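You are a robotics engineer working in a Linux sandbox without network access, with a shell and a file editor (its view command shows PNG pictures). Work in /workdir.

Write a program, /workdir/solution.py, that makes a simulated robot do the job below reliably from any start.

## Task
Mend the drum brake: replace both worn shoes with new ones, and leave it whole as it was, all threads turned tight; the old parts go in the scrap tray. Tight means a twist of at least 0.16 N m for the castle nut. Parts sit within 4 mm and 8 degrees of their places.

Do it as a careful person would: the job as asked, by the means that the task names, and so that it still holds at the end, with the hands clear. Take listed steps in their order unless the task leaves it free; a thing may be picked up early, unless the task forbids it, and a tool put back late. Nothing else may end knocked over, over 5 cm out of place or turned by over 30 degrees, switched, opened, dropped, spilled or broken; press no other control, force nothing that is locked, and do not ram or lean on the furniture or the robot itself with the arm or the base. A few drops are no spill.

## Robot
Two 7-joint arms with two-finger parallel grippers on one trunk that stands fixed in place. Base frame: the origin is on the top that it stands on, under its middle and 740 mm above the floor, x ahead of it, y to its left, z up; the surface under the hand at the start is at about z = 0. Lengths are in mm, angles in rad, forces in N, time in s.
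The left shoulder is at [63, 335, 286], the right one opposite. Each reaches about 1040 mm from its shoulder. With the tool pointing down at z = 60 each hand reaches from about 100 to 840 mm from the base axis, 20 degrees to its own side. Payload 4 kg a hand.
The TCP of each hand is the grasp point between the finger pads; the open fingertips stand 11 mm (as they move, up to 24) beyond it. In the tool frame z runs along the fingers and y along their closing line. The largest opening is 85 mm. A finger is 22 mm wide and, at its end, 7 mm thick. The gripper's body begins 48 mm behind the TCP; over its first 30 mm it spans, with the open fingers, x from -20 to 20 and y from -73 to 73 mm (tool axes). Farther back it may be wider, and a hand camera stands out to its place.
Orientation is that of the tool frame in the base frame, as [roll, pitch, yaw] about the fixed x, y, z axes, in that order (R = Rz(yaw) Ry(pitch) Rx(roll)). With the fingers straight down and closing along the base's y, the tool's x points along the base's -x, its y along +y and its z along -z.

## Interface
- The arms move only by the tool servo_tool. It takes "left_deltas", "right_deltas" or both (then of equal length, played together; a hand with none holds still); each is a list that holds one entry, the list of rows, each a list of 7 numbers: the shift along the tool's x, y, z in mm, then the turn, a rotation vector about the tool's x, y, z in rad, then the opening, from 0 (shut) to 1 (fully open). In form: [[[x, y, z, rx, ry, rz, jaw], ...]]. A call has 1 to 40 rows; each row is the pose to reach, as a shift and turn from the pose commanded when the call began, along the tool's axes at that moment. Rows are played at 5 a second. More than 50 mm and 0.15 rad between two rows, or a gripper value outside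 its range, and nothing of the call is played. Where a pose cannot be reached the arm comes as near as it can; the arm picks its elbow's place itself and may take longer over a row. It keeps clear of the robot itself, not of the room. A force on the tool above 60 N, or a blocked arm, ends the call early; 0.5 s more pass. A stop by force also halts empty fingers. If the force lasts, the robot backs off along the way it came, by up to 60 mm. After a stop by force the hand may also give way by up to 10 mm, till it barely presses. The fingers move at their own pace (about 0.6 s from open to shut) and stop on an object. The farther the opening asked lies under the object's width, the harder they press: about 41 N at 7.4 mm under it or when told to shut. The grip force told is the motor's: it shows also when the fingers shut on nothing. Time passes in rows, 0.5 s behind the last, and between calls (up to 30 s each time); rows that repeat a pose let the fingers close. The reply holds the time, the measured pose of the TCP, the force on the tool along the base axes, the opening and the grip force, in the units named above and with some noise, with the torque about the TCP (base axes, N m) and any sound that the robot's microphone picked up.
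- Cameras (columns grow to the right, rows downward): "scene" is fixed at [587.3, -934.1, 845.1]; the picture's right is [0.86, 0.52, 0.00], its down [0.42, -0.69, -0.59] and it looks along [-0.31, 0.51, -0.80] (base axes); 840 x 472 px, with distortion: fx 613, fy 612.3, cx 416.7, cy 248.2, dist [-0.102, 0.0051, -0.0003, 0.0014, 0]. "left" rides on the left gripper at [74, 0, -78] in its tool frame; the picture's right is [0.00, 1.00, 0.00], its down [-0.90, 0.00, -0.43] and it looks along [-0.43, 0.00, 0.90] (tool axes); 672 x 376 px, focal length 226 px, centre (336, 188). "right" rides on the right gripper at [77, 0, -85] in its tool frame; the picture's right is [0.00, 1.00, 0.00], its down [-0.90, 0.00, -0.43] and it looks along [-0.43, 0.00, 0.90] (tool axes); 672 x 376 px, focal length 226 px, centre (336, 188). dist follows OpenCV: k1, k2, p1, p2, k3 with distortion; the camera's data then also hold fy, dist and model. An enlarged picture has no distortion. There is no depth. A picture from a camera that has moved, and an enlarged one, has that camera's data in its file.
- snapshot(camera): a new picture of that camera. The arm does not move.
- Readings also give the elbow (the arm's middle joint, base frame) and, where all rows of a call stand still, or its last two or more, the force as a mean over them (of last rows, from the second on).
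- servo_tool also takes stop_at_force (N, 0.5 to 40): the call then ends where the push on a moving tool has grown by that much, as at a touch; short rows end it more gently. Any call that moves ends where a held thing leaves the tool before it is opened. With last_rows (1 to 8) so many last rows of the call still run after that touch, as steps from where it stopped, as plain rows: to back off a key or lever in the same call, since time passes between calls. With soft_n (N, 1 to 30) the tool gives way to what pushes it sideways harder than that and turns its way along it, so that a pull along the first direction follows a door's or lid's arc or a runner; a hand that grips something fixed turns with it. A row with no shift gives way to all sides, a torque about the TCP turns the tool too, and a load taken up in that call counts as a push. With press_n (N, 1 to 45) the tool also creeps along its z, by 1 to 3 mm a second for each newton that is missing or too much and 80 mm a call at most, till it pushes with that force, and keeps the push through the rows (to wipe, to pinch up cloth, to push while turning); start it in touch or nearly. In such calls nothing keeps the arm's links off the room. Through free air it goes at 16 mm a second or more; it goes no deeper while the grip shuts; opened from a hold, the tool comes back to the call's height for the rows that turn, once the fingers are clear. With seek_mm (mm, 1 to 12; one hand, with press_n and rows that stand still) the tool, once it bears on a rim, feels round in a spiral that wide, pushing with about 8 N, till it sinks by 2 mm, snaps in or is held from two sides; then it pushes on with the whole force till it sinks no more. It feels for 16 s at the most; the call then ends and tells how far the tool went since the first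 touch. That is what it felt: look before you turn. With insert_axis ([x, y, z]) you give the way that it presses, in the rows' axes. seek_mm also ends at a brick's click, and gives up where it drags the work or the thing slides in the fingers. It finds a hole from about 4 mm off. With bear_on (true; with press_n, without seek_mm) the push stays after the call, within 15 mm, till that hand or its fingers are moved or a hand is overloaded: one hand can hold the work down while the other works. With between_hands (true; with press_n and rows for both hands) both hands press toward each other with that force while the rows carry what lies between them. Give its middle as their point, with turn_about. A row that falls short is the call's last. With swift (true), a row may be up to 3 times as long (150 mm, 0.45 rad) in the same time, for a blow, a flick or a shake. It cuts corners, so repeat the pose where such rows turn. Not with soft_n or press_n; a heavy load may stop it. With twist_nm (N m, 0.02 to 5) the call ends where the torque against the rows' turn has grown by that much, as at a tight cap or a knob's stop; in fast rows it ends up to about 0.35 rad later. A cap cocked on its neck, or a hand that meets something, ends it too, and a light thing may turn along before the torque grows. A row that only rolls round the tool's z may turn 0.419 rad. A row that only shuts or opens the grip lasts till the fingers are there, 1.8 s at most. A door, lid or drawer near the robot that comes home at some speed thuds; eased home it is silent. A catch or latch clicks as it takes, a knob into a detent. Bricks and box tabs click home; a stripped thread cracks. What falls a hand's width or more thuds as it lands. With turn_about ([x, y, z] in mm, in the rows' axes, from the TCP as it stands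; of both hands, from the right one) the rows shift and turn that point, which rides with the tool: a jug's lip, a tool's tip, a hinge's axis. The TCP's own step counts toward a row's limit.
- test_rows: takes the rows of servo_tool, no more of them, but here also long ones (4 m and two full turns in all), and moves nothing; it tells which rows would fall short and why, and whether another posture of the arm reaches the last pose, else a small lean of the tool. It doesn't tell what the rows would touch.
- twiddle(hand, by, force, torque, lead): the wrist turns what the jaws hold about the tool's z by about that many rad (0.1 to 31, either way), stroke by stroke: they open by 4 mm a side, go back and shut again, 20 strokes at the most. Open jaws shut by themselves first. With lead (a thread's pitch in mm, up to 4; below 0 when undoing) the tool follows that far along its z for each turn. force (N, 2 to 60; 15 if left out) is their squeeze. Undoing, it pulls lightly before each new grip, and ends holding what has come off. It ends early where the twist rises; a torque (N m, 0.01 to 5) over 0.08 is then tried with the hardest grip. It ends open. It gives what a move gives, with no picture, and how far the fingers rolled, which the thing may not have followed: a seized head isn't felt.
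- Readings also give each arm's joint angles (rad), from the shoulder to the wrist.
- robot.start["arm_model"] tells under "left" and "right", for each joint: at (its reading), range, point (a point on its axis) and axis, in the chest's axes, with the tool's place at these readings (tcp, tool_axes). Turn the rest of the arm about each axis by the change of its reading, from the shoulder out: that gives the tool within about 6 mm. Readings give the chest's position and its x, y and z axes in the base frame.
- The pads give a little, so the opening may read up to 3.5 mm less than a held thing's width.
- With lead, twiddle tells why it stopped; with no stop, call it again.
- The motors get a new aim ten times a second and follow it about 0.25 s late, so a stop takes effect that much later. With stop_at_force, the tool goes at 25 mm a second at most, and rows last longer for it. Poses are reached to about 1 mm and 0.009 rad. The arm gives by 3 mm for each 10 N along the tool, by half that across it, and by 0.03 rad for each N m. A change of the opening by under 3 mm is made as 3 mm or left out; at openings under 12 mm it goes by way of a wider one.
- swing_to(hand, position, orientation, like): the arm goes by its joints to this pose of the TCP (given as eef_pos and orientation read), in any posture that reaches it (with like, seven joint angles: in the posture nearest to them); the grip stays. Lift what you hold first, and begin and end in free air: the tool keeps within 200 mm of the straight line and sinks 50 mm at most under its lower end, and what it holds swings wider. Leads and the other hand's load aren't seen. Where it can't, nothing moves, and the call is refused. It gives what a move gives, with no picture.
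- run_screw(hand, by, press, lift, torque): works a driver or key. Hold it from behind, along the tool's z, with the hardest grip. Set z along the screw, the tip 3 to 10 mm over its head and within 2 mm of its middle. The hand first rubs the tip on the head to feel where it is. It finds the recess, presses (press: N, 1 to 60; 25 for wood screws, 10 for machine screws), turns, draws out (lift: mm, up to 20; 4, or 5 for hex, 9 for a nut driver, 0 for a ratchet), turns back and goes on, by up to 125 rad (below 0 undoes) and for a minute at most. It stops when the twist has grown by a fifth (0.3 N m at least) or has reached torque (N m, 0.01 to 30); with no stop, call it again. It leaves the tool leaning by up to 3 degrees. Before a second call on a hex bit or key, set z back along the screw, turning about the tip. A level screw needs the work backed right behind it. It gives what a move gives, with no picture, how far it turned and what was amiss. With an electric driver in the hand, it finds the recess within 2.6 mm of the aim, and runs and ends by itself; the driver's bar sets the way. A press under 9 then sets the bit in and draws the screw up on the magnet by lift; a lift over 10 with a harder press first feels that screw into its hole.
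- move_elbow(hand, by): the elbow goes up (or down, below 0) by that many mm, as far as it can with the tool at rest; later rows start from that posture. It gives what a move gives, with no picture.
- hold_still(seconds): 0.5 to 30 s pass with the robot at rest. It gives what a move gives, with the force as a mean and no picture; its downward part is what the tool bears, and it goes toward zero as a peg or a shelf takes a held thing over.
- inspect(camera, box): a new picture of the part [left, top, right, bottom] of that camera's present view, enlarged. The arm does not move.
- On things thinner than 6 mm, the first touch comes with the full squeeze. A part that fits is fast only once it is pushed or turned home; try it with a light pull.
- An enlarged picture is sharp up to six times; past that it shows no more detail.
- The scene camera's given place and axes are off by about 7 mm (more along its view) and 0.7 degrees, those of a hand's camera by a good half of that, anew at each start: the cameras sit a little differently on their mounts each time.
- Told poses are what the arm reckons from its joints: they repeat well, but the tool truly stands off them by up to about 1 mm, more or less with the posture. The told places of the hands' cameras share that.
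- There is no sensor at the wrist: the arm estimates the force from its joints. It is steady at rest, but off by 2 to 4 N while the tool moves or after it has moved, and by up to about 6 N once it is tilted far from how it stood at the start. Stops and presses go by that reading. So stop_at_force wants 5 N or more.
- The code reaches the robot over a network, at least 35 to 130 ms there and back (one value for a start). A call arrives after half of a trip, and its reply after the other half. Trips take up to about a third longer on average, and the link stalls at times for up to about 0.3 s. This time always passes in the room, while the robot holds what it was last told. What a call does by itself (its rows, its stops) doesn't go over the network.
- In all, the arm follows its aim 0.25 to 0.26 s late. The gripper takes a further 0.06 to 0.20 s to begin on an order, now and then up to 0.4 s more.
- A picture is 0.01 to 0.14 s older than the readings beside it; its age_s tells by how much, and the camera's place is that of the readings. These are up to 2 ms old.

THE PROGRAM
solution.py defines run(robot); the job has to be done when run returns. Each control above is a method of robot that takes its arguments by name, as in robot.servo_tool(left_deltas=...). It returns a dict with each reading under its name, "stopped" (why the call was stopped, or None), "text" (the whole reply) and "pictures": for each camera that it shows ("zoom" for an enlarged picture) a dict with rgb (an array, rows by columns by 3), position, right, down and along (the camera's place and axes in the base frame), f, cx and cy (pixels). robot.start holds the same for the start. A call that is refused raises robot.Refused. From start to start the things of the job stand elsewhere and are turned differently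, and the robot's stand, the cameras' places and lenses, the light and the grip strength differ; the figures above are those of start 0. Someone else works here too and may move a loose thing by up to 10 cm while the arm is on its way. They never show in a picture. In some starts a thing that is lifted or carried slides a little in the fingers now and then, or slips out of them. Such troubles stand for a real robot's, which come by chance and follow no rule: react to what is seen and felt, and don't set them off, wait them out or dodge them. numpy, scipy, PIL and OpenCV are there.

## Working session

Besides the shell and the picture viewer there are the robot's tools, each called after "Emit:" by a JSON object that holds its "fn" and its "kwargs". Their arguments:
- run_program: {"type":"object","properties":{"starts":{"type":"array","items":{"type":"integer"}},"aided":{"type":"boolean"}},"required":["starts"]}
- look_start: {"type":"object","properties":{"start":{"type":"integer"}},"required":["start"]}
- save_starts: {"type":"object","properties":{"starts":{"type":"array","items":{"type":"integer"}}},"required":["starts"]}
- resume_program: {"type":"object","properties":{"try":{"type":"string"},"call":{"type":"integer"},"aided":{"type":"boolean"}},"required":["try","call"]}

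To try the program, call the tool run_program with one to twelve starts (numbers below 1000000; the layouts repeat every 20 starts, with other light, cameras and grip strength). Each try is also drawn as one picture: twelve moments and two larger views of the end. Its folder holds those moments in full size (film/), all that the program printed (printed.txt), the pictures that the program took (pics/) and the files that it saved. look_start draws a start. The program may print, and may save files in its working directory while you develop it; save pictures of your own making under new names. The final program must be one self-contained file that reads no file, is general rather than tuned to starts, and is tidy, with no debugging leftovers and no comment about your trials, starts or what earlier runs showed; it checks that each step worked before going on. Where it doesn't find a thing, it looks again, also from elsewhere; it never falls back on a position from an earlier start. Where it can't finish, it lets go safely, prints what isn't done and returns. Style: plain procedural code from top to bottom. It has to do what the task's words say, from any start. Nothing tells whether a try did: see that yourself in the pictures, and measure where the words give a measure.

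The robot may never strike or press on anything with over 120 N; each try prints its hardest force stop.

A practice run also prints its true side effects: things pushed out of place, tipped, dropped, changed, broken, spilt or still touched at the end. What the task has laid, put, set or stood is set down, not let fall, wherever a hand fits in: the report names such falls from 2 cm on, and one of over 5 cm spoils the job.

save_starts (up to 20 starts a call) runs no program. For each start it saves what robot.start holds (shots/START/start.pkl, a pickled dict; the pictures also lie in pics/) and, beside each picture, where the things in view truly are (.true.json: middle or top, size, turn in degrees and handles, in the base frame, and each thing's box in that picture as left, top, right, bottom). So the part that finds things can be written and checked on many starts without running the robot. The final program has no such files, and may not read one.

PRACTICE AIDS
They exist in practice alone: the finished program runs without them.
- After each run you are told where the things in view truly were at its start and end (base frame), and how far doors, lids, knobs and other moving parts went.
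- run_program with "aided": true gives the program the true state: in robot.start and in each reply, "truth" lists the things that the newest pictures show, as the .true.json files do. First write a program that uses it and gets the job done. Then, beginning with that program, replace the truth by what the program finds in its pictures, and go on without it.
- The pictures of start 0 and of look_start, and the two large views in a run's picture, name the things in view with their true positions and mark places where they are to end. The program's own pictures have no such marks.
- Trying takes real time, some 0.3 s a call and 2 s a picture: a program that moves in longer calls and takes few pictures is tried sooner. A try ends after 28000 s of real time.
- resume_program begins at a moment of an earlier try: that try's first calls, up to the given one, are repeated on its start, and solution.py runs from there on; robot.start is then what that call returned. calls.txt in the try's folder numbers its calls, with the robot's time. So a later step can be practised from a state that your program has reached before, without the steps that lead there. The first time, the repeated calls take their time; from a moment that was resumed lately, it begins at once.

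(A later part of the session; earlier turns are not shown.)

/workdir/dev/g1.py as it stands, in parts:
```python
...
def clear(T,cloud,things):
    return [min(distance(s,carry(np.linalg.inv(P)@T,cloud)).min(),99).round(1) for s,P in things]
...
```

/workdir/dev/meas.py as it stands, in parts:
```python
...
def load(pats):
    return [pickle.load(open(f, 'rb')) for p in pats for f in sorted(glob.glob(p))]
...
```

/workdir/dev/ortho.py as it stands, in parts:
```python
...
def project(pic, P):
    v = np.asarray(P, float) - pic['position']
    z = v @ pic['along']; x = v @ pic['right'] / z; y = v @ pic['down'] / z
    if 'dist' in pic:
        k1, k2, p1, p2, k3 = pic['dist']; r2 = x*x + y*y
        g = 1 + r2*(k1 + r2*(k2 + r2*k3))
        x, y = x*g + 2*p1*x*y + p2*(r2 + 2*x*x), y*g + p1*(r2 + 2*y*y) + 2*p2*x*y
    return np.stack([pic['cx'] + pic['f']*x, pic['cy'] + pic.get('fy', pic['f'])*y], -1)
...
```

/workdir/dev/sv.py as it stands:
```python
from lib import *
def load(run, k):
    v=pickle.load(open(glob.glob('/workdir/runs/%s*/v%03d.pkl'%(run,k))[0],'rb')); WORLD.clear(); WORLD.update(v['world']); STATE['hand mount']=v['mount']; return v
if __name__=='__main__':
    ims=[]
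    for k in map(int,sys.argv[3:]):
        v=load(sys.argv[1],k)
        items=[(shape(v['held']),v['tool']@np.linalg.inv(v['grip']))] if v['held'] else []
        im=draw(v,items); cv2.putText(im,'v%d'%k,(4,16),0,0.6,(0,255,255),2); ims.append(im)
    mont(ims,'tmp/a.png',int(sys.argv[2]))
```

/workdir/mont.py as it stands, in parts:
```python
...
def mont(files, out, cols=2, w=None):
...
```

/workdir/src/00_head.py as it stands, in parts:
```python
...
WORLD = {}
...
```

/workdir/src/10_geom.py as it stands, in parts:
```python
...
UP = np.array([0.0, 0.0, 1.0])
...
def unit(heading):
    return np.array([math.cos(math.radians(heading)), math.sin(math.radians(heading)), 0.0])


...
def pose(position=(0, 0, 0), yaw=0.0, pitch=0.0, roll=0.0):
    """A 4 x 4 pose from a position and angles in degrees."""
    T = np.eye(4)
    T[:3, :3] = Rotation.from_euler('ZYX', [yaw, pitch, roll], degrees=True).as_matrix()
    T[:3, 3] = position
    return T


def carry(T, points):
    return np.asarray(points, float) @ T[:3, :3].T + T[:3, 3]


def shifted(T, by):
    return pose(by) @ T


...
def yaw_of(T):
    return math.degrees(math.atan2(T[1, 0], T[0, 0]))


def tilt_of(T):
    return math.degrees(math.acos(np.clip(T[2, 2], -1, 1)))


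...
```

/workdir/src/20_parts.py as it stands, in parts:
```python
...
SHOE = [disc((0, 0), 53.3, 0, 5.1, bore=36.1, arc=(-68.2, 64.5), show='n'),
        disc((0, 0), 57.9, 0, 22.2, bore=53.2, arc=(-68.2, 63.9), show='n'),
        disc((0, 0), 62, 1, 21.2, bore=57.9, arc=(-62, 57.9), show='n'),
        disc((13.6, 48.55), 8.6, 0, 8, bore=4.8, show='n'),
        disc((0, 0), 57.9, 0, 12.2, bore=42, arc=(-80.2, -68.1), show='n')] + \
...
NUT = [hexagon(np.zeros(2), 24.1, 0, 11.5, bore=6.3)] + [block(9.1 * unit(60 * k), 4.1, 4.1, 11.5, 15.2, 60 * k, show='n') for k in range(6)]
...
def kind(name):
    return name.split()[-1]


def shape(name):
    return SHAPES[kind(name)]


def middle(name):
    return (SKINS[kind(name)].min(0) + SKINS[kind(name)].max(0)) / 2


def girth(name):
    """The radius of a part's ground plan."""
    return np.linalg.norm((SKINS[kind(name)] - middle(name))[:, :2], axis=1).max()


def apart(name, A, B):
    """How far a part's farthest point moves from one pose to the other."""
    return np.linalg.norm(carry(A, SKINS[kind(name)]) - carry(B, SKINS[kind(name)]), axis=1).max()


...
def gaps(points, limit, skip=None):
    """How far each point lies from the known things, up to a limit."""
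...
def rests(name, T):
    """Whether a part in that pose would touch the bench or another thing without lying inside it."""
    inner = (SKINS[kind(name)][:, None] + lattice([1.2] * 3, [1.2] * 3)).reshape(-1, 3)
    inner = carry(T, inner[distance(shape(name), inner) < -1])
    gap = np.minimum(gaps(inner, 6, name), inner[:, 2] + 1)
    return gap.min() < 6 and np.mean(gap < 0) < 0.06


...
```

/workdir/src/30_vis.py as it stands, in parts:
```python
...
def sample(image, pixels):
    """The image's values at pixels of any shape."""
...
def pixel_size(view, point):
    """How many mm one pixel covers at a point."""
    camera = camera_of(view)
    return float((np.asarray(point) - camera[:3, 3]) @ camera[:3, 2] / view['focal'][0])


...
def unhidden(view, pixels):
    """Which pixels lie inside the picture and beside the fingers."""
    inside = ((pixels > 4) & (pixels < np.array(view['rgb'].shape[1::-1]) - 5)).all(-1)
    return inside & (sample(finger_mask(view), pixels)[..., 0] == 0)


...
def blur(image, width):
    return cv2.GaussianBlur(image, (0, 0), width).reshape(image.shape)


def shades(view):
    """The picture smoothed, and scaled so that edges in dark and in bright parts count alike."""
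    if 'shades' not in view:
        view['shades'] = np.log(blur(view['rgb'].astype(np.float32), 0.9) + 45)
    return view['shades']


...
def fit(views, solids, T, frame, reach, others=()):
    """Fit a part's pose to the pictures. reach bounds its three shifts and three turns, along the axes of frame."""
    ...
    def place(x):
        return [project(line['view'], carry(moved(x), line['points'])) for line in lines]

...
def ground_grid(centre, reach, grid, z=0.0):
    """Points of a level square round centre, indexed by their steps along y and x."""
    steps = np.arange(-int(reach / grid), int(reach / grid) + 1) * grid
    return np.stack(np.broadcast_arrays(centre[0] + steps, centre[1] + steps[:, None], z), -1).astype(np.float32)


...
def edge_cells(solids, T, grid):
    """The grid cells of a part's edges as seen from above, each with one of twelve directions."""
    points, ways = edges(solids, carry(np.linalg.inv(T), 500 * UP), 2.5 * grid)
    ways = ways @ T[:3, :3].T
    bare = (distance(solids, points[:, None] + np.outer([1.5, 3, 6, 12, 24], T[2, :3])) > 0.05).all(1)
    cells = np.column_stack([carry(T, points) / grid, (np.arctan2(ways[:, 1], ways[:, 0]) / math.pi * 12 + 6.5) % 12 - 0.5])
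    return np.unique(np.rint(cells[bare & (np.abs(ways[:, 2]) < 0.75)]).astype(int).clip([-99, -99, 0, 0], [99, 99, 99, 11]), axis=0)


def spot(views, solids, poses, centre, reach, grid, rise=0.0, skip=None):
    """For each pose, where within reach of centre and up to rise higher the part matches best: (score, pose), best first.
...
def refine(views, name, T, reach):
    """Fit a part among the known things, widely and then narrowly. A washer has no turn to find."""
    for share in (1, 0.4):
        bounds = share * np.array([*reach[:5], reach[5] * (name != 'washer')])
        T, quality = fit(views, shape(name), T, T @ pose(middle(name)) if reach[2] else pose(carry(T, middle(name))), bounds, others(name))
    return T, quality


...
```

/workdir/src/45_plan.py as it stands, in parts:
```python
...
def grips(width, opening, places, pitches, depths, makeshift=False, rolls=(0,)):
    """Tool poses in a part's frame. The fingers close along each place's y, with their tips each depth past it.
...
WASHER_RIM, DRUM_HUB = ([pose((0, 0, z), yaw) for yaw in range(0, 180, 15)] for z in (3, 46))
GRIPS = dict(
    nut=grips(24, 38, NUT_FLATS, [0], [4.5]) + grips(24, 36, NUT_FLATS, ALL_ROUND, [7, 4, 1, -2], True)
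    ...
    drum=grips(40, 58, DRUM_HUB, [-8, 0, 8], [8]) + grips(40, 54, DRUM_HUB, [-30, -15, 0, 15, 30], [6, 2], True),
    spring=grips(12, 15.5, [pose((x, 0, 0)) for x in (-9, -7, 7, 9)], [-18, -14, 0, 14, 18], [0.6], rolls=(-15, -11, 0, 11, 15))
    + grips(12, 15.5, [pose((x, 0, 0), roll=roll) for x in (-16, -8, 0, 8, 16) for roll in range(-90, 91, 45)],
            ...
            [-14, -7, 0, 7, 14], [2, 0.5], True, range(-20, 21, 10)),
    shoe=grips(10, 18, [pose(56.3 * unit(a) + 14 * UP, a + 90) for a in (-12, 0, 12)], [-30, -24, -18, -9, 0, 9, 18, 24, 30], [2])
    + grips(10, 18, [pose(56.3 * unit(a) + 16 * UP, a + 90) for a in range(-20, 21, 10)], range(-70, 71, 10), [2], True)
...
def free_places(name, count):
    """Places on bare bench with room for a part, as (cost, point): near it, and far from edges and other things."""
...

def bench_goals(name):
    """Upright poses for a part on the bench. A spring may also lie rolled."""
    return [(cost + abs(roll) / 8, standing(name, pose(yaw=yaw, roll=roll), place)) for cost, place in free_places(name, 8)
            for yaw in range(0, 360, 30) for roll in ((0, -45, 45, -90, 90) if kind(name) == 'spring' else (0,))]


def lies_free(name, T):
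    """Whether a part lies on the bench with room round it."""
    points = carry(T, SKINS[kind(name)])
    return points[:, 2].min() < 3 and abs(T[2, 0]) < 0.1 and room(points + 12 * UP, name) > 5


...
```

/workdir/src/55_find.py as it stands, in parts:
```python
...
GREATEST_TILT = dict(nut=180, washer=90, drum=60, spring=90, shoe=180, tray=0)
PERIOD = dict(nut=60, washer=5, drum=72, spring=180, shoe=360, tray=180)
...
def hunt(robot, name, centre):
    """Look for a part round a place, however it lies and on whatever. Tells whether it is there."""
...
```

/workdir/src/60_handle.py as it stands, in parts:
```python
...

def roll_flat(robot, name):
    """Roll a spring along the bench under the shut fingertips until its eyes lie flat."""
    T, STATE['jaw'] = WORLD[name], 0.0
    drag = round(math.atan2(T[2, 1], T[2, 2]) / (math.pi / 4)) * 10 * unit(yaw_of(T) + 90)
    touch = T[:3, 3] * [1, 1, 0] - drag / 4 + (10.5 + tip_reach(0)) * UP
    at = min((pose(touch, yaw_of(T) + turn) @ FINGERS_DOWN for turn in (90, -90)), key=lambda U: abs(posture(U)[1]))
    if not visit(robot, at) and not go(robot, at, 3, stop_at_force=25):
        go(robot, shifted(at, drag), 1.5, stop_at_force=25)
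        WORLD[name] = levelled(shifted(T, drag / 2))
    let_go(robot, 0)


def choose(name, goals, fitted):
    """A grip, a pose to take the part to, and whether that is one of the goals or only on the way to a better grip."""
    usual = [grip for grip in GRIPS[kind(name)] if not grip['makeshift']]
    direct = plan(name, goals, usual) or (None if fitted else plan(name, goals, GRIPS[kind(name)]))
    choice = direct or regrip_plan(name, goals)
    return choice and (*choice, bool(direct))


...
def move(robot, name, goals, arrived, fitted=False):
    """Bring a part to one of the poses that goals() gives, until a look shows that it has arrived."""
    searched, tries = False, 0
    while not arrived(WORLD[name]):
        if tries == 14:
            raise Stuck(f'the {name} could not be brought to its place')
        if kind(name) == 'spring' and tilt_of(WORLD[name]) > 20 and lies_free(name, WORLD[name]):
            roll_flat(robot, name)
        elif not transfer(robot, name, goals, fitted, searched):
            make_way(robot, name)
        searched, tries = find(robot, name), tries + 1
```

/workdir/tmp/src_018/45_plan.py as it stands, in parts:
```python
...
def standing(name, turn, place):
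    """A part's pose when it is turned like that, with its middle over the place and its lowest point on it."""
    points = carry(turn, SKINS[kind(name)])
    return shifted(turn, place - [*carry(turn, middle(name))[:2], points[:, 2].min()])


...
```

```bash
cd /workdir
python3 - <<'EOF'
import re
p='src/45_plan.py'; s=open(p).read()
old=s[s.index("    spring=grips(12"):s.index("    shoe=grips(10, 18")]
new='''    spring=grips(12, 15.5, [pose((x, 0, 0)) for x in (-9, -7, 7, 9)], [-18, -14, 14, 18], [0.6], rolls=(-15, -11, 0, 11, 15))
    + grips(12, 15.5, [pose((x, 0, 0)) for x in (-8, 8)], [0], [2.5], rolls=(-15, -11, 0, 11, 15))
    + grips(12, 15.5, SPRING_COIL, [-30, -22, -15, 15, 22, 30], [2, 0.5], True, range(-20, 21, 10))
    + grips(12, 15.5, SPRING_COIL + SPRING_ENDS, [-14, -7, 0, 7, 14], [3.5, 2], True, range(-20, 21, 10)),
'''
s=s.replace(old,new)
s=s.replace("GRIPS = dict(","SPRING_COIL, SPRING_ENDS = ([pose((x, 0, 0), roll=roll) for x in places for roll in range(-90, 91, 45)]\n                            for places in ((-16, -8, 0, 8, 16), (-29, -23, 23, 29)))\nGRIPS = dict(")
old=s[s.index("def bench_goals"):s.index("def lies_free")]
new='''def bench_goals(name):
    """Upright poses for a part on the bench. A rolled spring is let go just over it, turned so that it tips towards flat."""
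    rolls = [(0, 0), (7, 5.5), (45, 0), (52, 5.5), (90, 0)] if kind(name) == 'spring' else [(0, 0)]
    return [(cost + roll / 4, standing(name, pose(yaw=yaw, roll=side), place + height * UP)) for cost, place in free_places(name, 8)
            for yaw in range(0, 360, 30) for roll, height in rolls for side in {roll, -roll}]


'''
s=s.replace(old,new); open(p,'w').write(s)
p='src/60_handle.py'; s=open(p).read()
s=s.replace(s[s.index("def roll_flat"):s.index("def choose")],'')
s=s.replace('''        if kind(name) == 'spring' and tilt_of(WORLD[name]) > 20 and lies_free(name, WORLD[name]):
            roll_flat(robot, name)
        elif not transfer''','''        if not transfer''')
open(p,'w').write(s)
EOF
python3 - <<'EOF'
import glob,pickle,numpy as np
for f in sorted(glob.glob('/workdir/runs/025*/h*.pkl')):
    h=pickle.load(open(f,'rb')); t=h['truth']
    print(f[14:], h['name'], h['centre'].round(0), h['first'], h['last'], t and (t['centre'], t['yaw'], t['tilt']), h['result'] is not False)
EOF
```

```text
025_start101/h021.pkl first spring [ 424. -553.   82.] 21 28 ([373.0, -514.0, 16.0], -23.0, 180) False
025_start101/h035.pkl second spring [ 433. -500.   91.] 35 40 ([382.0, -494.0, 60.0], -95.0, 160) True
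025_start101/h050.pkl first spring [ 371. -516.   19.] 50 53 ([373.0, -514.0, 16.0], -23.0, 180) False
025_start101/h062.pkl first spring [ 369. -518.   21.] 62 65 ([373.0, -514.0, 16.0], -23.0, 180) False
025_start104/h014.pkl washer [ 423. -425.   50.] 14 19 ([429.0, -448.0, 3.0], -48.0, 0) True
025_start111/h011.pkl nut [ 295. -411.  122.] 11 18 ([256.0, -401.0, 88.0], -167.0, 180) False
025_start111/h025.pkl nut [ 255. -400.   88.] 25 30 ([258.0, -411.0, 88.0], -173.0, 180) True
025_start111/h034.pkl nut [ 334. -481.   15.] 34 41 ([333.0, -485.0, 12.0], -101.0, 90) False
025_start111/h049.pkl nut [ 334. -481.   11.] 49 56 ([335.0, -480.0, 8.0], 28.0, 0) False
025_start111/h066.pkl drum [ 262. -360.  140.] 66 71 ([262.0, -361.0, 74.0], -46.0, 0) True
025_start111/h078.pkl first spring [ 278. -311.  115.] 78 83 ([265.0, -340.0, 54.0], -41.0, 38) True
025_start117/h011.pkl nut [ 334. -364.  126.] 11 18 ([326.0, -344.0, 88.0], -34.0, 0) False
025_start117/h038.pkl second spring [ 318. -374.  127.] 38 43 ([312.0, -387.0, 52.0], -49.0, 180) True
025_start117/h046.pkl second worn shoe [ 398. -408.   82.] 46 53 ([392.0, -498.0, 13.0], 52.0, 168) False
025_start118/h017.pkl drum [ 297. -397.  139.] 17 22 ([297.0, -396.0, 74.0], -43.0, 0) True
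025_start118/h029.pkl first spring [ 298. -380.  144.] 29 34 ([208.0, -452.0, 8.0], 1.0, 173) True
025_start118/h044.pkl second spring [ 318. -375.  125.] 44 49 ([309.0, -380.0, 52.0], -45.0, 180) True
025_start118/h055.pkl second spring [ 309. -381.   51.] 55 60 ([315.0, -382.0, 51.0], -57.0, 179) True
025_start118/h063.pkl second spring [ 315. -382.  134.] 63 68 ([315.0, -389.0, 52.0], -61.0, 148) True
025_start119/h011.pkl nut [ 288. -460.  121.] 11 18 ([296.0, -431.0, 88.0], 47.0, 0) False
025_start119/h035.pkl first spring [ 310. -466.   90.] 35 40 ([290.0, -453.0, 73.0], -36.0, 14) True
025_start119/h046.pkl second spring [ 356. -458.   96.] 46 51 ([412.0, -459.0, 6.0], -150.0, 90) True
025_start119/h053.pkl second spring [ 407. -450.    6.] 53 58 ([402.0, -442.0, 6.0], -150.0, 90) True
025_start119/h060.pkl second spring [ 397. -433.    6.] 60 65 ([394.0, -427.0, 6.0], -148.0, 90) True
025_start119/h068.pkl second spring [ 395. -427.    6.] 68 73 ([393.0, -422.0, 6.0], -135.0, 90) True
025_start119/h075.pkl second spring [ 387. -415.    7.] 75 80 ([393.0, -422.0, 6.0], -135.0, 90) True
025_start119/h082.pkl second spring [ 401. -429.    6.] 82 87 ([407.0, -435.0, 6.0], -135.0, 90) True
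025_start119/h089.pkl second spring [ 400. -428.    6.] 89 94 ([393.0, -422.0, 6.0], -135.0, 90) True
025_start119/h096.pkl second spring [ 400. -429.    6.] 96 101 ([406.0, -435.0, 6.0], -135.0, 90) True
025_start119/h103.pkl second spring [ 399. -428.    6.] 103 108 ([393.0, -421.0, 6.0], -135.0, 90) True
025_start119/h110.pkl second spring [ 386. -414.    6.] 110 115 ([393.0, -421.0, 6.0], -135.0, 90) True
025_start119/h117.pkl second spring [ 387. -415.    6.] 117 122 ([393.0, -421.0, 6.0], -135.0, 90) True
025_start119/h124.pkl second spring [ 387. -414.    6.] 124 129 ([393.0, -421.0, 6.0], -135.0, 90) True
025_start119/h131.pkl second spring [ 387. -415.    6.] 131 136 ([394.0, -421.0, 6.0], -135.0, 90) True
025_start119/h138.pkl second spring [ 387. -415.    6.] 138 143 ([393.0, -421.0, 6.0], -135.0, 90) True
```

```bash
cd /workdir; cat > dev/hv.py <<'EOF'
# montage of the four hunt views with the true centre marked
from sv import *
run,k=sys.argv[1],int(sys.argv[2]); h=pickle.load(open(glob.glob('/workdir/runs/%s*/h%03d.pkl'%(run,k))[0],'rb'))
ims=[]
for i in range(4):
    v=load(run,k+i); im=v['rgb'][...,::-1].copy(); u=project(v,np.array(h['truth']['centre']))
    cv2.circle(im,tuple(u.astype(int)),32,(255,0,255),1); ims.append(im); print(pixel_size(v,h['truth']['centre']),v['focal'])
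mont(ims,'tmp/%s.png'%(sys.argv[3] if len(sys.argv)>3 else 'a'),2)
EOF
python3 dev/hv.py 025_start117 11 a; python3 dev/hv.py 025_start111 49 b; python3 dev/h1.py 025_start111 nut 49 >/dev/null; python3 dev/hv.py 025_start117 11 a; grep -A3 "fits" runs/025_start117/log.txt | head -5 | cut -c1-250;  grep -A3 "fits" runs/025_start111/log.txt | head -24 | cut -c1-250
```

```text
0.780360091634731 [226.1 226.1]
0.8109521286387639 [226.1 226.1]
0.7573630065962137 [226.1 226.1]
0.7272020160736835 [226.1 226.1]
1.0433195486990252 [226.1 226.1]
1.043348997423009 [226.1 226.1]
1.047429781539653 [226.1 226.1]
1.047369246409491 [226.1 226.1]
0.780360091634731 [226.1 226.1]
0.8109521286387639 [226.1 226.1]
0.7573630065962137 [226.1 226.1]
0.7272020160736835 [226.1 226.1]
 48  325     fits [ 375.7 -381.2   21. ] y142.1 t99.3 0.94 | [ 447.3 -441.8   30.5] y-61.1 t77.4 0.88 | [ 274.4 -437.9  103.7] y-64.1 t79.5 0.83 |
 49  345     !  ['right hand out of reach, approached as far as the arm can: row 1'] [407.3, -345.2, 163.8]
 57  359   HUNT nut [ 334. -364.  126.] False [ 333.9 -364.3  118.2] y14.1 t0.2 .00 0.00 0.10 0.10 v18 20s  TRUE d[  7.9 -20.3  37.8] y-34.0 t0
 58  359   ** hunt nut v11 MISSED [326.0, -344.0, 88.0] -34.0 0
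--
 47  327     fits [ 342.6 -517.7   23.2] y10.9 t73.0 0.94 | [ 355.4 -514.3   26. ] y-23.5 t54.7 0.92 | [ 374.1 -302.6   17.4] y111.7 t51.0 0.91 |
 55  359   HUNT nut [ 295. -411.  122.] False [ 294.8 -410.6  114.4] y163.1 t0.3 .10 0.10 0.08 0.09 v18 21s  TRUE d[38.8 -9.6 34. ] y-167.0 t180
 56  359   ** hunt nut v11 MISSED [256.0, -401.0, 88.0] -167.0 180
 64  379   ** repaired [ 255.6 -400.8   95.5] y132.9 t179.9  TRUE d[-0.5  0.2 -0.1] y-167.0 t180
--
 94  466     fits [ 258.4 -411.2   94.3] y-110.7 t178.4 1.15 | [ 258.4 -411.2   94.4] y-50.8 t178.4 1.15 | [ 258.4 -411.2   94.4] y9.1 t178.2 1.14 |
 98  487   HUNT nut [ 255. -400.   88.] True [ 258.6 -411.2   95.6] y-113.3 t179.0 .72 0.72 0.23 0.24 v30 15s  TRUE d[ 0.5 -0.2  0. ] y-173.0 t180
 99  487   ** hunt nut v25 OK [258.0, -411.0, 88.0] -173.0 180
 99  487 plan nut NONE 96 0s
--
123  543     fits [ 449.4 -577.4   25.8] y-36.0 t91.8 0.91 | [ 310.  -430.    18.4] y-154.7 t81.2 0.79 | [ 328.2 -416.4   49.2] y179.3 t75.5 0.69 |
131  579   HUNT nut [ 334. -481.   15.] False [ 327.2 -484.2   16.8] y-62.7 t105.9 .14 0.25 0.08 0.09 v41 24s  TRUE d[0.5 4.4 2.7] y-101.0 t90
132  579   ** hunt nut v34 MISSED [333.0, -485.0, 12.0] -101.0 90
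140  599   ** repaired [ 325.9 -488.6   12.6] y14.5 t89.8  TRUE d[-0.4 -0.2  0.6] y-101.0 t90
--
164  660     fits [ 449.7 -577.7   16.2] y-30.8 t91.3 0.86 | [ 321.2 -423.6   52.8] y-169.3 t74.6 0.83 | [ 342.6 -525.7   21.7] y21.3 t86.0 0.79 |
172  690   HUNT nut [ 334. -481.   11.] False [ 331.6 -481.2    3.8] y29.9 t15.1 .16 0.17 0.12 0.12 v56 16s  TRUE d[-1.5 -0.6  3.2] y28.0 t0
173  690   ** hunt nut v49 MISSED [335.0, -480.0, 8.0] 28.0 0
181  709   ** repaired [ 334.5 -479.9    0.6] y27.8 t0.2  TRUE d[-0.4  0.1  0.2] y28.0 t0
--
220  801     fits [ 261.8 -360.2   46.1] y25.8 t0.2 1.07 | [ 261.8 -360.3   45.8] y-118.2 t0.2 0.91 | [ 262.2 -360.3   45.7] y-46.3 t0.5 0.90 |
224  834   HUNT drum [ 262. -360.  140.] True [ 261.9 -360.8   48.7] y97.8 t0.6 .70 0.70 0.57 0.57 v71 28s  TRUE d[-0.1  0.5  1.9] y-46.0 t0
225  834   ** hunt drum v66 OK [262.0, -361.0, 74.0] -46.0 0
225  834 plan drum to [ 453.5 -432.6   -0.1] y120.0 t0.0 G [-1. -2. 60.] [ 0.07  0.12 -0.99]  post [280. -12.] [458.  13.] tight 0.3 0.0 0s
```

View /workdir/tmp/a.png

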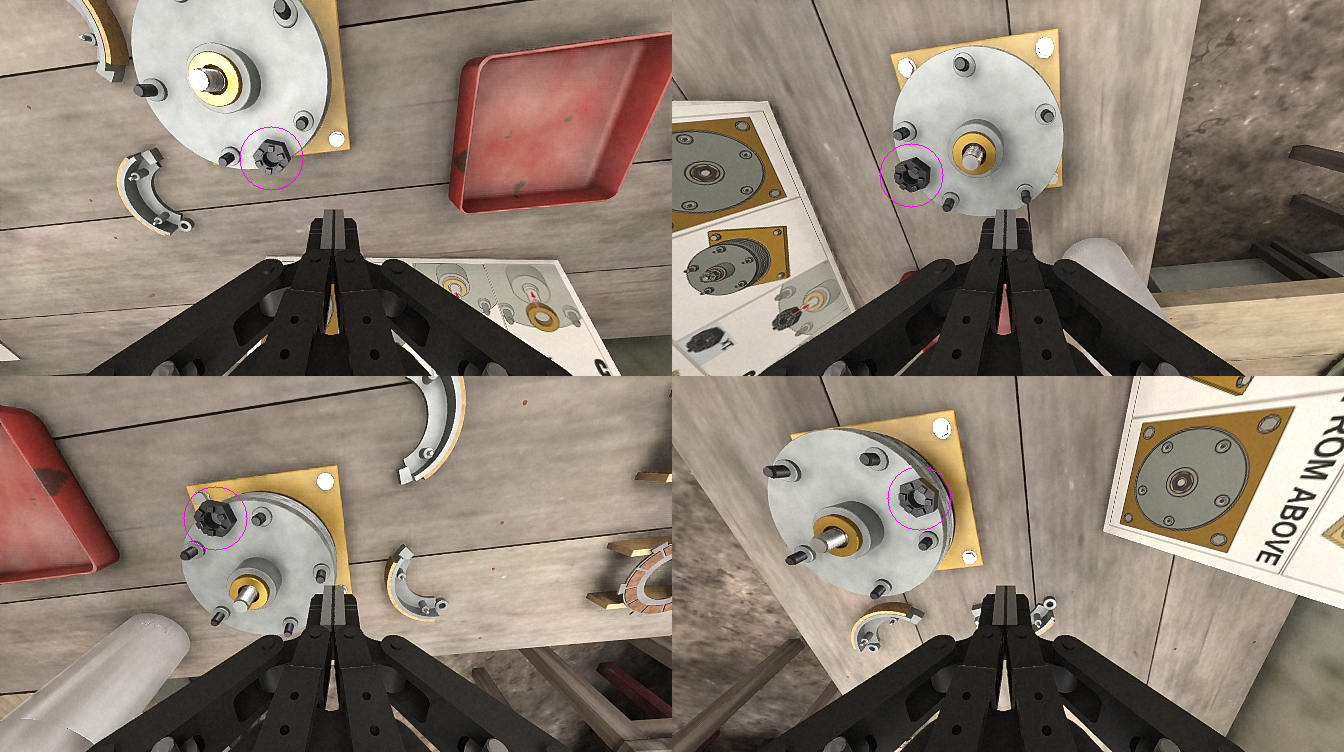

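View /workdir/tmp/b.png

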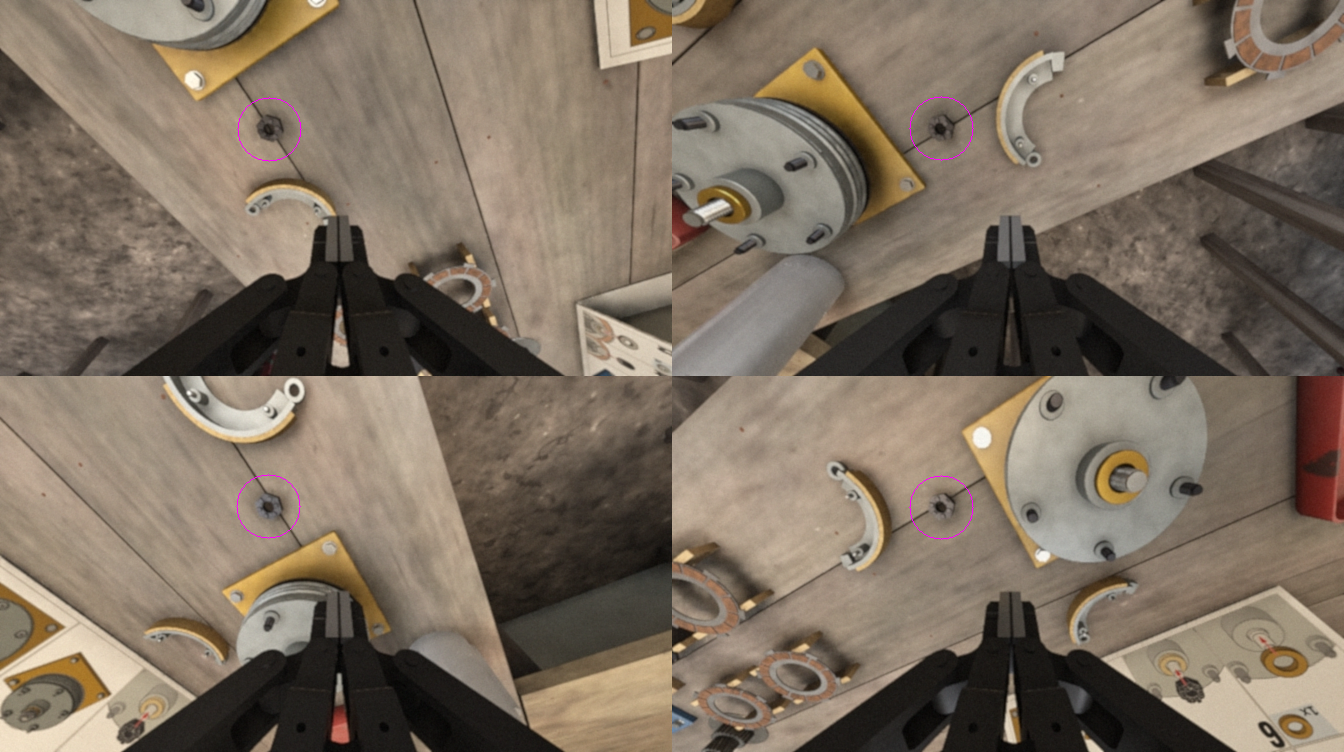

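```bash
cd /workdir; cat > dev/hb.py <<'EOF'
# offline hunt benchmark helpers
from sv import *
def say(T): return '%s y%.0f t%.0f' % (T[:3, 3].round(1), yaw_of(T), tilt_of(T))
def cases(pattern='*', what=''):
    for f in sorted(glob.glob('/workdir/runs/%s/h[0-9]*.pkl' % pattern)):
        h = pickle.load(open(f, 'rb')); h['run'] = f.split('/')[3]
        if what in h['name'] and h['truth'] and 'first' in h: yield h
def setup(h):
    V = [load(h['run'], h['first'] + i) for i in range(4)]; WORLD.clear(); WORLD.update(h['world']); return V
def hunt_poses(name):
    return [standing(name, pose(yaw=yaw, pitch=tilt) @ pose(yaw=spin), np.zeros(3))
            for tilt in range(0, GREATEST_TILT[kind(name)] + 1, 15)
            for yaw in np.linspace(0, 360, max(1, round(24 * unit(tilt)[1])), endpoint=False)
            for spin in range(0, PERIOD[kind(name)], 15 if tilt % 180 else 5)]
EOF
cat > dev/h2.py <<'EOF'
from hb import *
for h in cases('025*','nut'):
    V=setup(h); name=h['name']; c=np.array(h['truth']['centre']); poses=hunt_poses(name)
    t0=time.time(); m=spot(V,NUT,poses,h['centre']*[1,1,0],110,1.8,127,name); t1=time.time()
    l=spot(V,NUT,poses,c*[1,1,0],4,1.8,127,name)
    l=[(s,T) for s,T in l if np.linalg.norm(carry(T,middle(name))-c)<5]
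    print(h['run'],h['first'],h['truth']['tilt'],'%.0fs'%(t1-t0),'best %.3f'%m[0][0],say(m[0][1]),len(edge_cells(NUT,m[0][1]@np.eye(4),1.8)),'| local',*['%.3f %s'%(s,say(T)) for s,T in l[:2]], 'rank', sum(s>l[0][0] for s,_ in m) if l else None)
print([ (t,len(edge_cells(NUT,standing('nut',pose(pitch=t),np.zeros(3)),1.8))) for t in range(0,181,15)])
EOF
python3 dev/h2.py
```

```text
025_start111 11 180 13s best 0.429 [ 354.5 -511.4   24.2] y-3 t75 23 | local 0.390 [ 256.2 -401.    95.4] y-46 t165 0.384 [ 255.8 -401.    95.4] y134 t165 rank 26
025_start111 25 180 13s best 0.439 [ 360.2 -303.2   31.4] y93 t75 34 | local 0.388 [ 258.8 -411.1   95.4] y120 t165 0.387 [ 258.8 -412.7   95.4] y-120 t165 rank 5
025_start111 34 90 13s best 0.425 [ 296.1 -412.2   45.8] y-1 t75 21 | local 0.295 [ 333.1 -486.5   19.1] y-60 t150 0.295 [ 330.4 -485.1   19.8] y60 t165 rank 146
025_start111 49 0 14s best 0.421 [ 297.9 -410.4   45.8] y-1 t75 21 | local 0.320 [ 336.  -478.3   17.8] y29 t165 0.312 [ 334.  -479.9   17.8] y-151 t165 rank 106
025_start117 11 0 13s best 0.366 [ 374.4 -371.7   15.2] y77 t75 23 | local 0.342 [ 327.  -344.1   95.2] y29 t165 0.339 [ 327.5 -343.9   94.7] y30 t150 rank 8
025_start119 11 0 13s best 0.416 [ 366.1 -532.4   24.2] y-3 t75 23 | local 0.324 [ 295.  -431.1   95.4] y120 t165 0.318 [ 295.  -431.1   95.4] y104 t165 rank 107
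[(0, 78), (15, 93), (30, 88), (45, 92), (60, 74), (75, 48), (90, 18), (105, 27), (120, 27), (135, 51), (150, 43), (165, 45), (180, 30)]
```

```bash
cd /workdir; python3 dev/hv.py 025_start117 46 b >/dev/null; grep -B1 -A3 "HUNT second worn" runs/025_start117/log.txt | cut -c1-250; grep -B3 "HUNT second worn" runs/025_start117/log.txt | cut -c1-250; cat > dev/h3.py <<'EOF'
from hb import *
for h in cases('025*','shoe'):
    V=setup(h); name=h['name']; c=np.array(h['truth']['centre']); poses=hunt_poses(name); print(len(poses))
    t0=time.time(); m=spot(V,SHOE,poses,h['centre']*[1,1,0],110,2.9,127,name); t1=time.time()
    print(h['run'],h['first'],h['truth']['tilt'],'%.0fs'%(t1-t0))
    for s,T in m[:8]: print('  %.3f'%s,say(T),carry(T,middle(name)).round(0),len(edge_cells(SHOE,shifted(T,-T[:3,3]*[1,1,0]),2.9)))
    l=[(s,T) for s,T in m if np.linalg.norm(carry(T,middle(name))-c)<8]
    print('local',*['%.3f %s'%(s,say(T)) for s,T in l[:4]], 'rank', sum(s>l[0][0] for s,_ in m) if l else None)
    for s,T in l[:3]: U,q=refine(V,name,T,(3,3,3,9,9,9)); print(say(U),q,rests(name,U))
print([ (t,len(edge_cells(SHOE,standing('shoe',pose(pitch=t),np.zeros(3)),2.9))) for t in range(0,181,15)])
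EOF
python3 dev/h3.py
```

```text
190  704     fits [ 360.3 -341.2   66.9] y-81.7 t95.6 0.73 | [ 353.5 -323.3   65.5] y-57.3 t102.3 0.73 | [ 354.9 -344.2    1.7] y-16.1 t94.2 0.72 |
198  751   HUNT second worn shoe [ 398. -408.   82.] False [ 378.9 -380.1   69. ] y-55.4 t0.3 .28 0.28 0.11 0.10 v53 59s  TRUE d[ 5.9 90.1 69.5] y52.0 t168
199  751   ** hunt second worn shoe v46 MISSED [392.0, -498.0, 13.0] 52.0 168
203  764     !  ['right hand out of reach, approached as far as the arm can: row 1'] [408.0, -450.8, 145.1]
209  777   ** repaired [ 373.8 -521.8   34.6] y52.0 t167.5  TRUE d[ 0.2 -0.2  1. ] y52.0 t168
180  682   bring inf F [-1.4 -0.2  0.6]
182  685   glance second worn shoe False [ 378.9 -380.1   69. ] y-55.4 t0.3 q 0.13 0.13 0.15 0.14 v45  TRUE d[ 5.9 90.1 69.5] y52.0 t168
190  704     fits [ 360.3 -341.2   66.9] y-81.7 t95.6 0.73 | [ 353.5 -323.3   65.5] y-57.3 t102.3 0.73 | [ 354.9 -344.2    1.7] y-16.1 t94.2 0.72 |
198  751   HUNT second worn shoe [ 398. -408.   82.] False [ 378.9 -380.1   69. ] y-55.4 t0.3 .28 0.28 0.11 0.10 v53 59s  TRUE d[ 5.9 90.1 69.5] y52.0 t168
4512
025_start117 46 168 43s
  0.506 [ 469.9 -413.1    3.3] y-45 t0 [ 494. -437.   17.] 157
  0.433 [ 362.6 -338.9   -2.6] y-141 t105 [ 346. -353.   26.] 90
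  0.428 [ 337.5 -339.2   68.6] y85 t105 [ 328. -335.   34.] 91
  0.420 [ 334.7 -338.5   74.4] y39 t105 [ 331. -341.   38.] 95
  0.417 [ 362.1 -330.    71.5] y-87 t105 [ 372. -333.   37.] 94
  0.416 [ 365.6 -344.     8.6] y-95 t105 [ 354. -364.   36.] 85
  0.408 [ 380.2 -347.3   71.5] y-133 t105 [ 383. -344.   36.] 94
  0.407 [ 502.5 -291.1  161.4] y179 t105 [ 499. -301.  127.] 90
local rank None
[(0, 157), (15, 159), (30, 154), (45, 165), (60, 124), (75, 109), (90, 52), (105, 95), (120, 111), (135, 131), (150, 129), (165, 124), (180, 124)]
```

View /workdir/tmp/b.png

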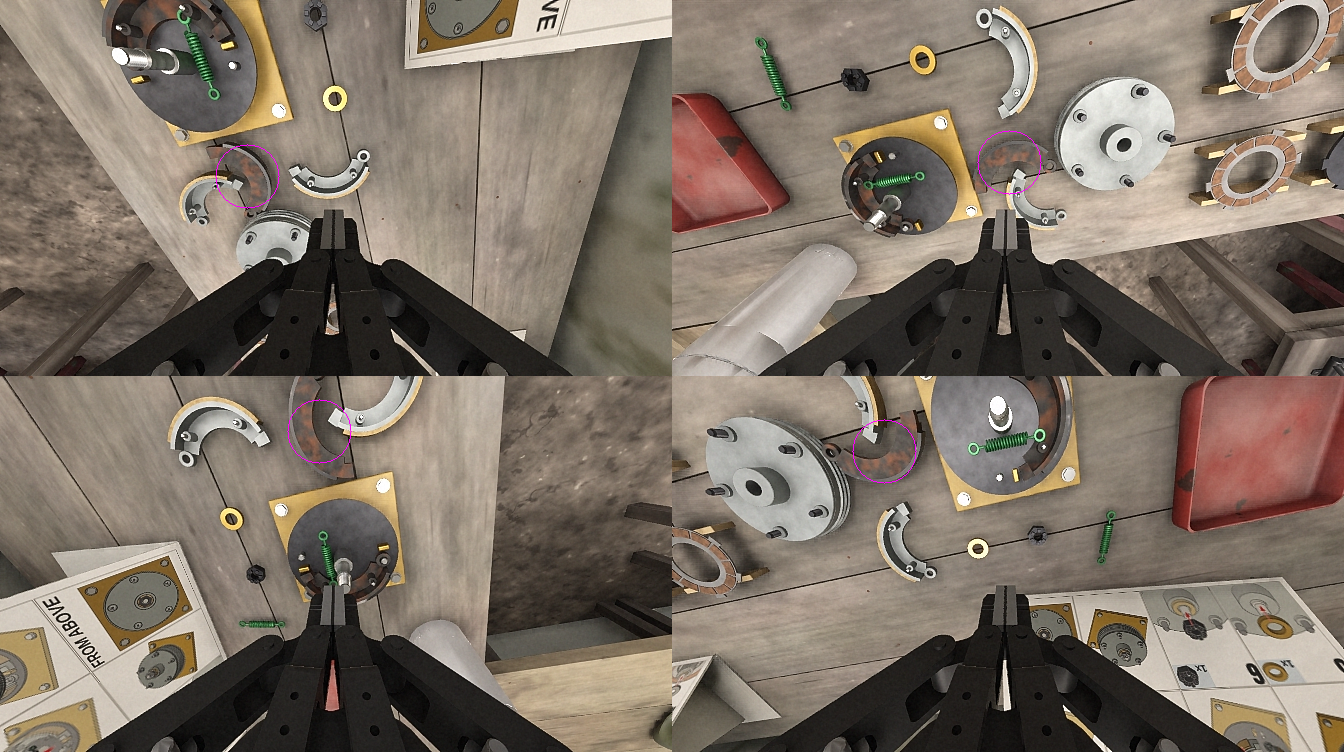

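```bash
cd /workdir
cat > dev/h4.py <<'EOF'
from hb import *
def dark_places(views, name, centre, reach, top):
    points = np.stack([ground_grid(centre, reach + 20, 2.5, z) for z in np.arange(7, top + 14, 3)], 2)
    darkness = []
    for view in views:
        pixels = project(view, points)
        shade = blur(sample(shades(view).mean(-1), pixels)[..., 0], 0.8)
        ring = [np.roll(shade, np.rint(7.6 * unit(a)[:2]).astype(int), (0, 1)) for a in range(0, 360, 30)]
        body = [np.roll(shade, np.rint(3.4 * unit(a)[:2]).astype(int), (0, 1)) for a in range(0, 360, 45)]
        darkness.append(np.where(unhidden(view, pixels), np.sort(ring, 0)[2:7].mean(0) - np.sort(body, 0)[3:7].mean(0), np.nan))
    d = np.sort(np.nan_to_num(darkness, nan=0.1).clip(-0.1, 0.4), 0)
    gap = np.minimum(gaps(points, 20, name), points[..., 2])
    score = (d[:3].mean(0) * (np.abs(gap - 10) < 5))[8:-8, 8:-8]; points = points[8:-8, 8:-8]
    out = []
    for _ in range(5):
        p = points.reshape(-1, 3)[score.argmax()]; out.append((score.max(), p.astype(float)))
        score[np.linalg.norm(points - p, axis=-1) < 25] = -1
    return out
if __name__ == '__main__':
  for h in cases(sys.argv[1],'nut'):
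    V=setup(h); name=h['name']; c=np.array(h['truth']['centre']); t0=time.time()
    out=dark_places(V,name,h['centre']*[1,1,0],110,124)
    print(h['run'],h['first'],h['truth']['tilt'],'%.0fs'%(time.time()-t0),*['%.2f %s |'%(s,(p-c).round(0)) for s,p in out])
EOF
python3 dev/h4.py '025*'
```

```text
025_start111 11 180 1s 0.34 [-1.  3.  0.] | 0.15 [ -9.   3. -24.] | 0.15 [ 114. -120.  -69.] | 0.12 [149.  95. -72.] | 0.10 [ 26. -17. -69.] |
025_start111 25 180 1s 0.35 [-3.  1.  0.] | 0.09 [-58. 113. -81.] | 0.09 [-63.  63.   0.] | 0.08 [-15. -54. -78.] | 0.08 [ 70.  98. -27.] |
025_start111 34 90 1s 0.19 [-4.  4. -5.] | 0.10 [-64.  57.  22.] | 0.10 [ -2. -58.   1.] | 0.10 [-107.   59.   88.] | 0.10 [-72. 109. 121.] |
025_start111 49 0 1s 0.21 [-1. -1.  5.] | 0.11 [ -4. -63.   5.] | 0.10 [ 36. -43.  11.] | 0.10 [-76. 107. 125.] | 0.10 [-109.   54.   92.] |
025_start117 11 0 1s 0.39 [-5. -3.  0.] | 0.13 [  10. -120.  -12.] | 0.09 [ -65. -118.  -12.] | 0.09 [ -80. -128.  -81.] | 0.09 [-40. -40. -21.] |
025_start119 11 0 1s 0.40 [-3. -2.  0.] | 0.13 [ 32. -17. -69.] | 0.12 [ 80. -84. -81.] | 0.11 [ -3.   3. -27.] | 0.10 [ 70.  78. -18.] |
```

```bash
cd /workdir; cp -r src tmp/src_ctx7_begin; python3 - <<'EOF'
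p='src/30_vis.py'; s=open(p).read()
s=s.replace('''    cells = np.column_stack([carry(T, points) / grid, (np.arctan2(ways[:, 1], ways[:, 0]) / math.pi * 12 + 6.5) % 12 - 0.5])
    return np.unique(np.rint(cells[bare & (np.abs(ways[:, 2]) < 0.75)]).astype(int).clip([-99, -99, 0, 0], [99, 99, 99, 11]), axis=0)
''','''    cells = np.rint(np.column_stack([carry(T, points) / grid, np.arctan2(ways[:, 1], ways[:, 0]) / math.pi * 12 + 6])).astype(int)
    cells[:, 2], cells[:, 3] = cells[:, 2].clip(0), cells[:, 3] % 12
    return np.unique(cells[bare & (np.abs(ways[:, 2]) < 0.75)], axis=0)
''')
open(p,'w').write(s)
EOF
cat > dev/h5.py <<'EOF'
from hb import *
def turned_poses(name):
    return [pose(yaw=yaw, pitch=tilt) @ pose(yaw=spin) for tilt in range(0, GREATEST_TILT[kind(name)] + 1, 15)
            for yaw in np.linspace(0, 360, max(1, round(24 * unit(tilt)[1])), endpoint=False)
            for spin in range(0, PERIOD[kind(name)], 15 if tilt % 180 else 5)]
def identify(views, name, place, grid, count=12):
    poses = [shifted(T, (place[2] - 7) * UP - carry(T, middle(name))) for T in turned_poses(name)]
    matches = spot(views, shape(name), poses, place, 8, grid, 14, name); t1=time.time()
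    tried, fits = [], []
    for score, T in matches:
        if len(tried) < count and all(apart(name, T, U) > 0.25 * girth(name) for U in tried):
            tried.append(T); U, q = refine(views, name, T, (2, 2, 2, 9, 9, 9)); fits.append((U, q, score, T, rests(name, U)))
    return fits
if __name__ == '__main__':
  for h in cases(sys.argv[1],sys.argv[2]):
    if h['result'] is not False: continue
    V=[load(h['run'],h['last']+1+i) for i in range(4)]; WORLD.clear(); WORLD.update(h['world']); name=h['name']; c=np.array(h['truth']['centre'])
    for grid in map(float,sys.argv[3:]):
        t0=time.time(); f=identify(V,name,c+[3,-2,3],grid)
        print(h['run'],h['first'],'true',h['truth']['tilt'],'grid',grid,'%.0fs'%(time.time()-t0),*['t%.0f>%.0f s%.2f q%.2f %s|'%(tilt_of(T),tilt_of(U),s,q,'' if r else 'X') for U,q,s,T,r in f],flush=True)
EOF
python3 dev/h5.py '025*' nut 0.9 1.3
```

```text
025_start111 11 true 180 grid 0.9 14s t165>180 s0.44 q0.85 | t165>180 s0.44 q0.85 | t165>180 s0.43 q0.85 | t165>180 s0.43 q0.85 | t0>0 s0.43 q0.61 | t165>180 s0.42 q0.85 | t165>180 s0.42 q0.85 | t180>180 s0.42 q0.85 | t15>0 s0.39 q0.62 | t15>0 s0.39 q0.61 | t15>0 s0.38 q0.62 | t15>0 s0.38 q0.61 |
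025_start111 11 true 180 grid 1.3 13s t165>180 s0.44 q0.85 | t165>180 s0.43 q0.85 | t165>180 s0.42 q0.85 | t165>180 s0.42 q0.85 | t165>180 s0.42 q0.85 | t165>180 s0.40 q0.85 | t165>180 s0.39 q0.85 | t180>180 s0.38 q0.85 | t150>180 s0.38 q0.85 | t15>0 s0.38 q0.61 | t150>180 s0.37 q0.84 | t15>0 s0.37 q0.62 |
025_start111 34 true 90 grid 0.9 13s t105>90 s0.33 q0.77 | t90>90 s0.30 q0.77 | t90>91 s0.30 q0.54 | t105>90 s0.29 q0.70 | t75>90 s0.29 q0.77 | t75>90 s0.29 q0.75 | t150>150 s0.29 q0.30 | t75>90 s0.29 q0.50 | t105>91 s0.29 q0.54 | t90>91 s0.28 q0.54 | t75>77 s0.28 q0.31 | t90>90 s0.28 q0.77 |
025_start111 34 true 90 grid 1.3 12s t75>90 s0.30 q0.77 | t75>90 s0.30 q0.50 | t105>90 s0.30 q0.76 | t105>90 s0.30 q0.69 | t75>91 s0.29 q0.33 | t75>79 s0.29 q0.24 | t165>170 s0.29 q0.21 | t75>78 s0.28 q0.28 | t150>150 s0.28 q0.29 | t165>168 s0.28 q0.20 | t75>90 s0.28 q0.74 | t75>90 s0.28 q0.40 |
025_start111 49 true 0 grid 0.9 14s t0>0 s0.37 q0.83 | t15>0 s0.34 q0.83 | t15>0 s0.32 q0.82 | t15>0 s0.32 q0.83 | t180>180 s0.32 q0.76 X| t165>180 s0.30 q0.75 X| t15>0 s0.29 q0.82 | t165>180 s0.29 q0.76 X| t165>180 s0.29 q0.76 X| t165>180 s0.29 q0.76 X| t15>0 s0.29 q0.83 | t150>179 s0.28 q0.75 X|
025_start111 49 true 0 grid 1.3 12s t165>180 s0.31 q0.76 X| t165>180 s0.30 q0.75 X| t150>180 s0.29 q0.75 X| t150>179 s0.29 q0.73 X| t150>174 s0.28 q0.49 X| t165>180 s0.28 q0.76 X| t165>180 s0.28 q0.76 X| t150>179 s0.28 q0.72 X| t180>180 s0.28 q0.76 X| t165>180 s0.28 q0.76 X| t165>180 s0.28 q0.76 X| t165>180 s0.28 q0.76 X|
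025_start117 11 true 0 grid 0.9 14s t0>0 s0.37 q0.90 | t180>180 s0.34 q0.86 X| t15>0 s0.31 q0.91 | t15>0 s0.31 q0.90 | t165>180 s0.31 q0.86 X| t165>180 s0.31 q0.86 X| t165>180 s0.30 q0.87 X| t150>180 s0.29 q0.83 X| t165>180 s0.29 q0.87 X| t150>180 s0.29 q0.86 X| t150>180 s0.29 q0.84 X| t165>180 s0.29 q0.87 X|
025_start117 11 true 0 grid 1.3 13s t165>180 s0.32 q0.86 X| t165>180 s0.32 q0.86 X| t150>180 s0.31 q0.83 X| t165>180 s0.31 q0.87 X| t165>180 s0.31 q0.86 X| t150>180 s0.31 q0.86 X| t150>136 s0.30 q0.35 X| t150>180 s0.30 q0.87 X| t165>180 s0.30 q0.87 X| t165>180 s0.30 q0.87 X| t135>134 s0.30 q0.33 X| t150>180 s0.30 q0.86 X|
025_start119 11 true 0 grid 0.9 13s t0>1 s0.38 q0.89 | t15>1 s0.35 q0.88 | t165>179 s0.33 q0.84 X| t165>179 s0.33 q0.84 X| t180>179 s0.33 q0.84 X| t150>179 s0.32 q0.80 X| t165>179 s0.32 q0.84 X| t15>1 s0.32 q0.89 | t15>1 s0.32 q0.89 | t150>179 s0.32 q0.82 X| t165>179 s0.31 q0.84 X| t165>179 s0.31 q0.84 X|
025_start119 11 true 0 grid 1.3 12s t165>179 s0.34 q0.84 X| t165>179 s0.33 q0.84 X| t165>179 s0.33 q0.84 X| t150>179 s0.33 q0.79 X| t165>179 s0.33 q0.84 X| t150>179 s0.32 q0.84 X| t180>179 s0.32 q0.84 X| t165>179 s0.32 q0.84 X| t165>179 s0.32 q0.84 X| t150>179 s0.32 q0.80 X| t150>179 s0.31 q0.77 X| t165>179 s0.31 q0.84 X|
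```

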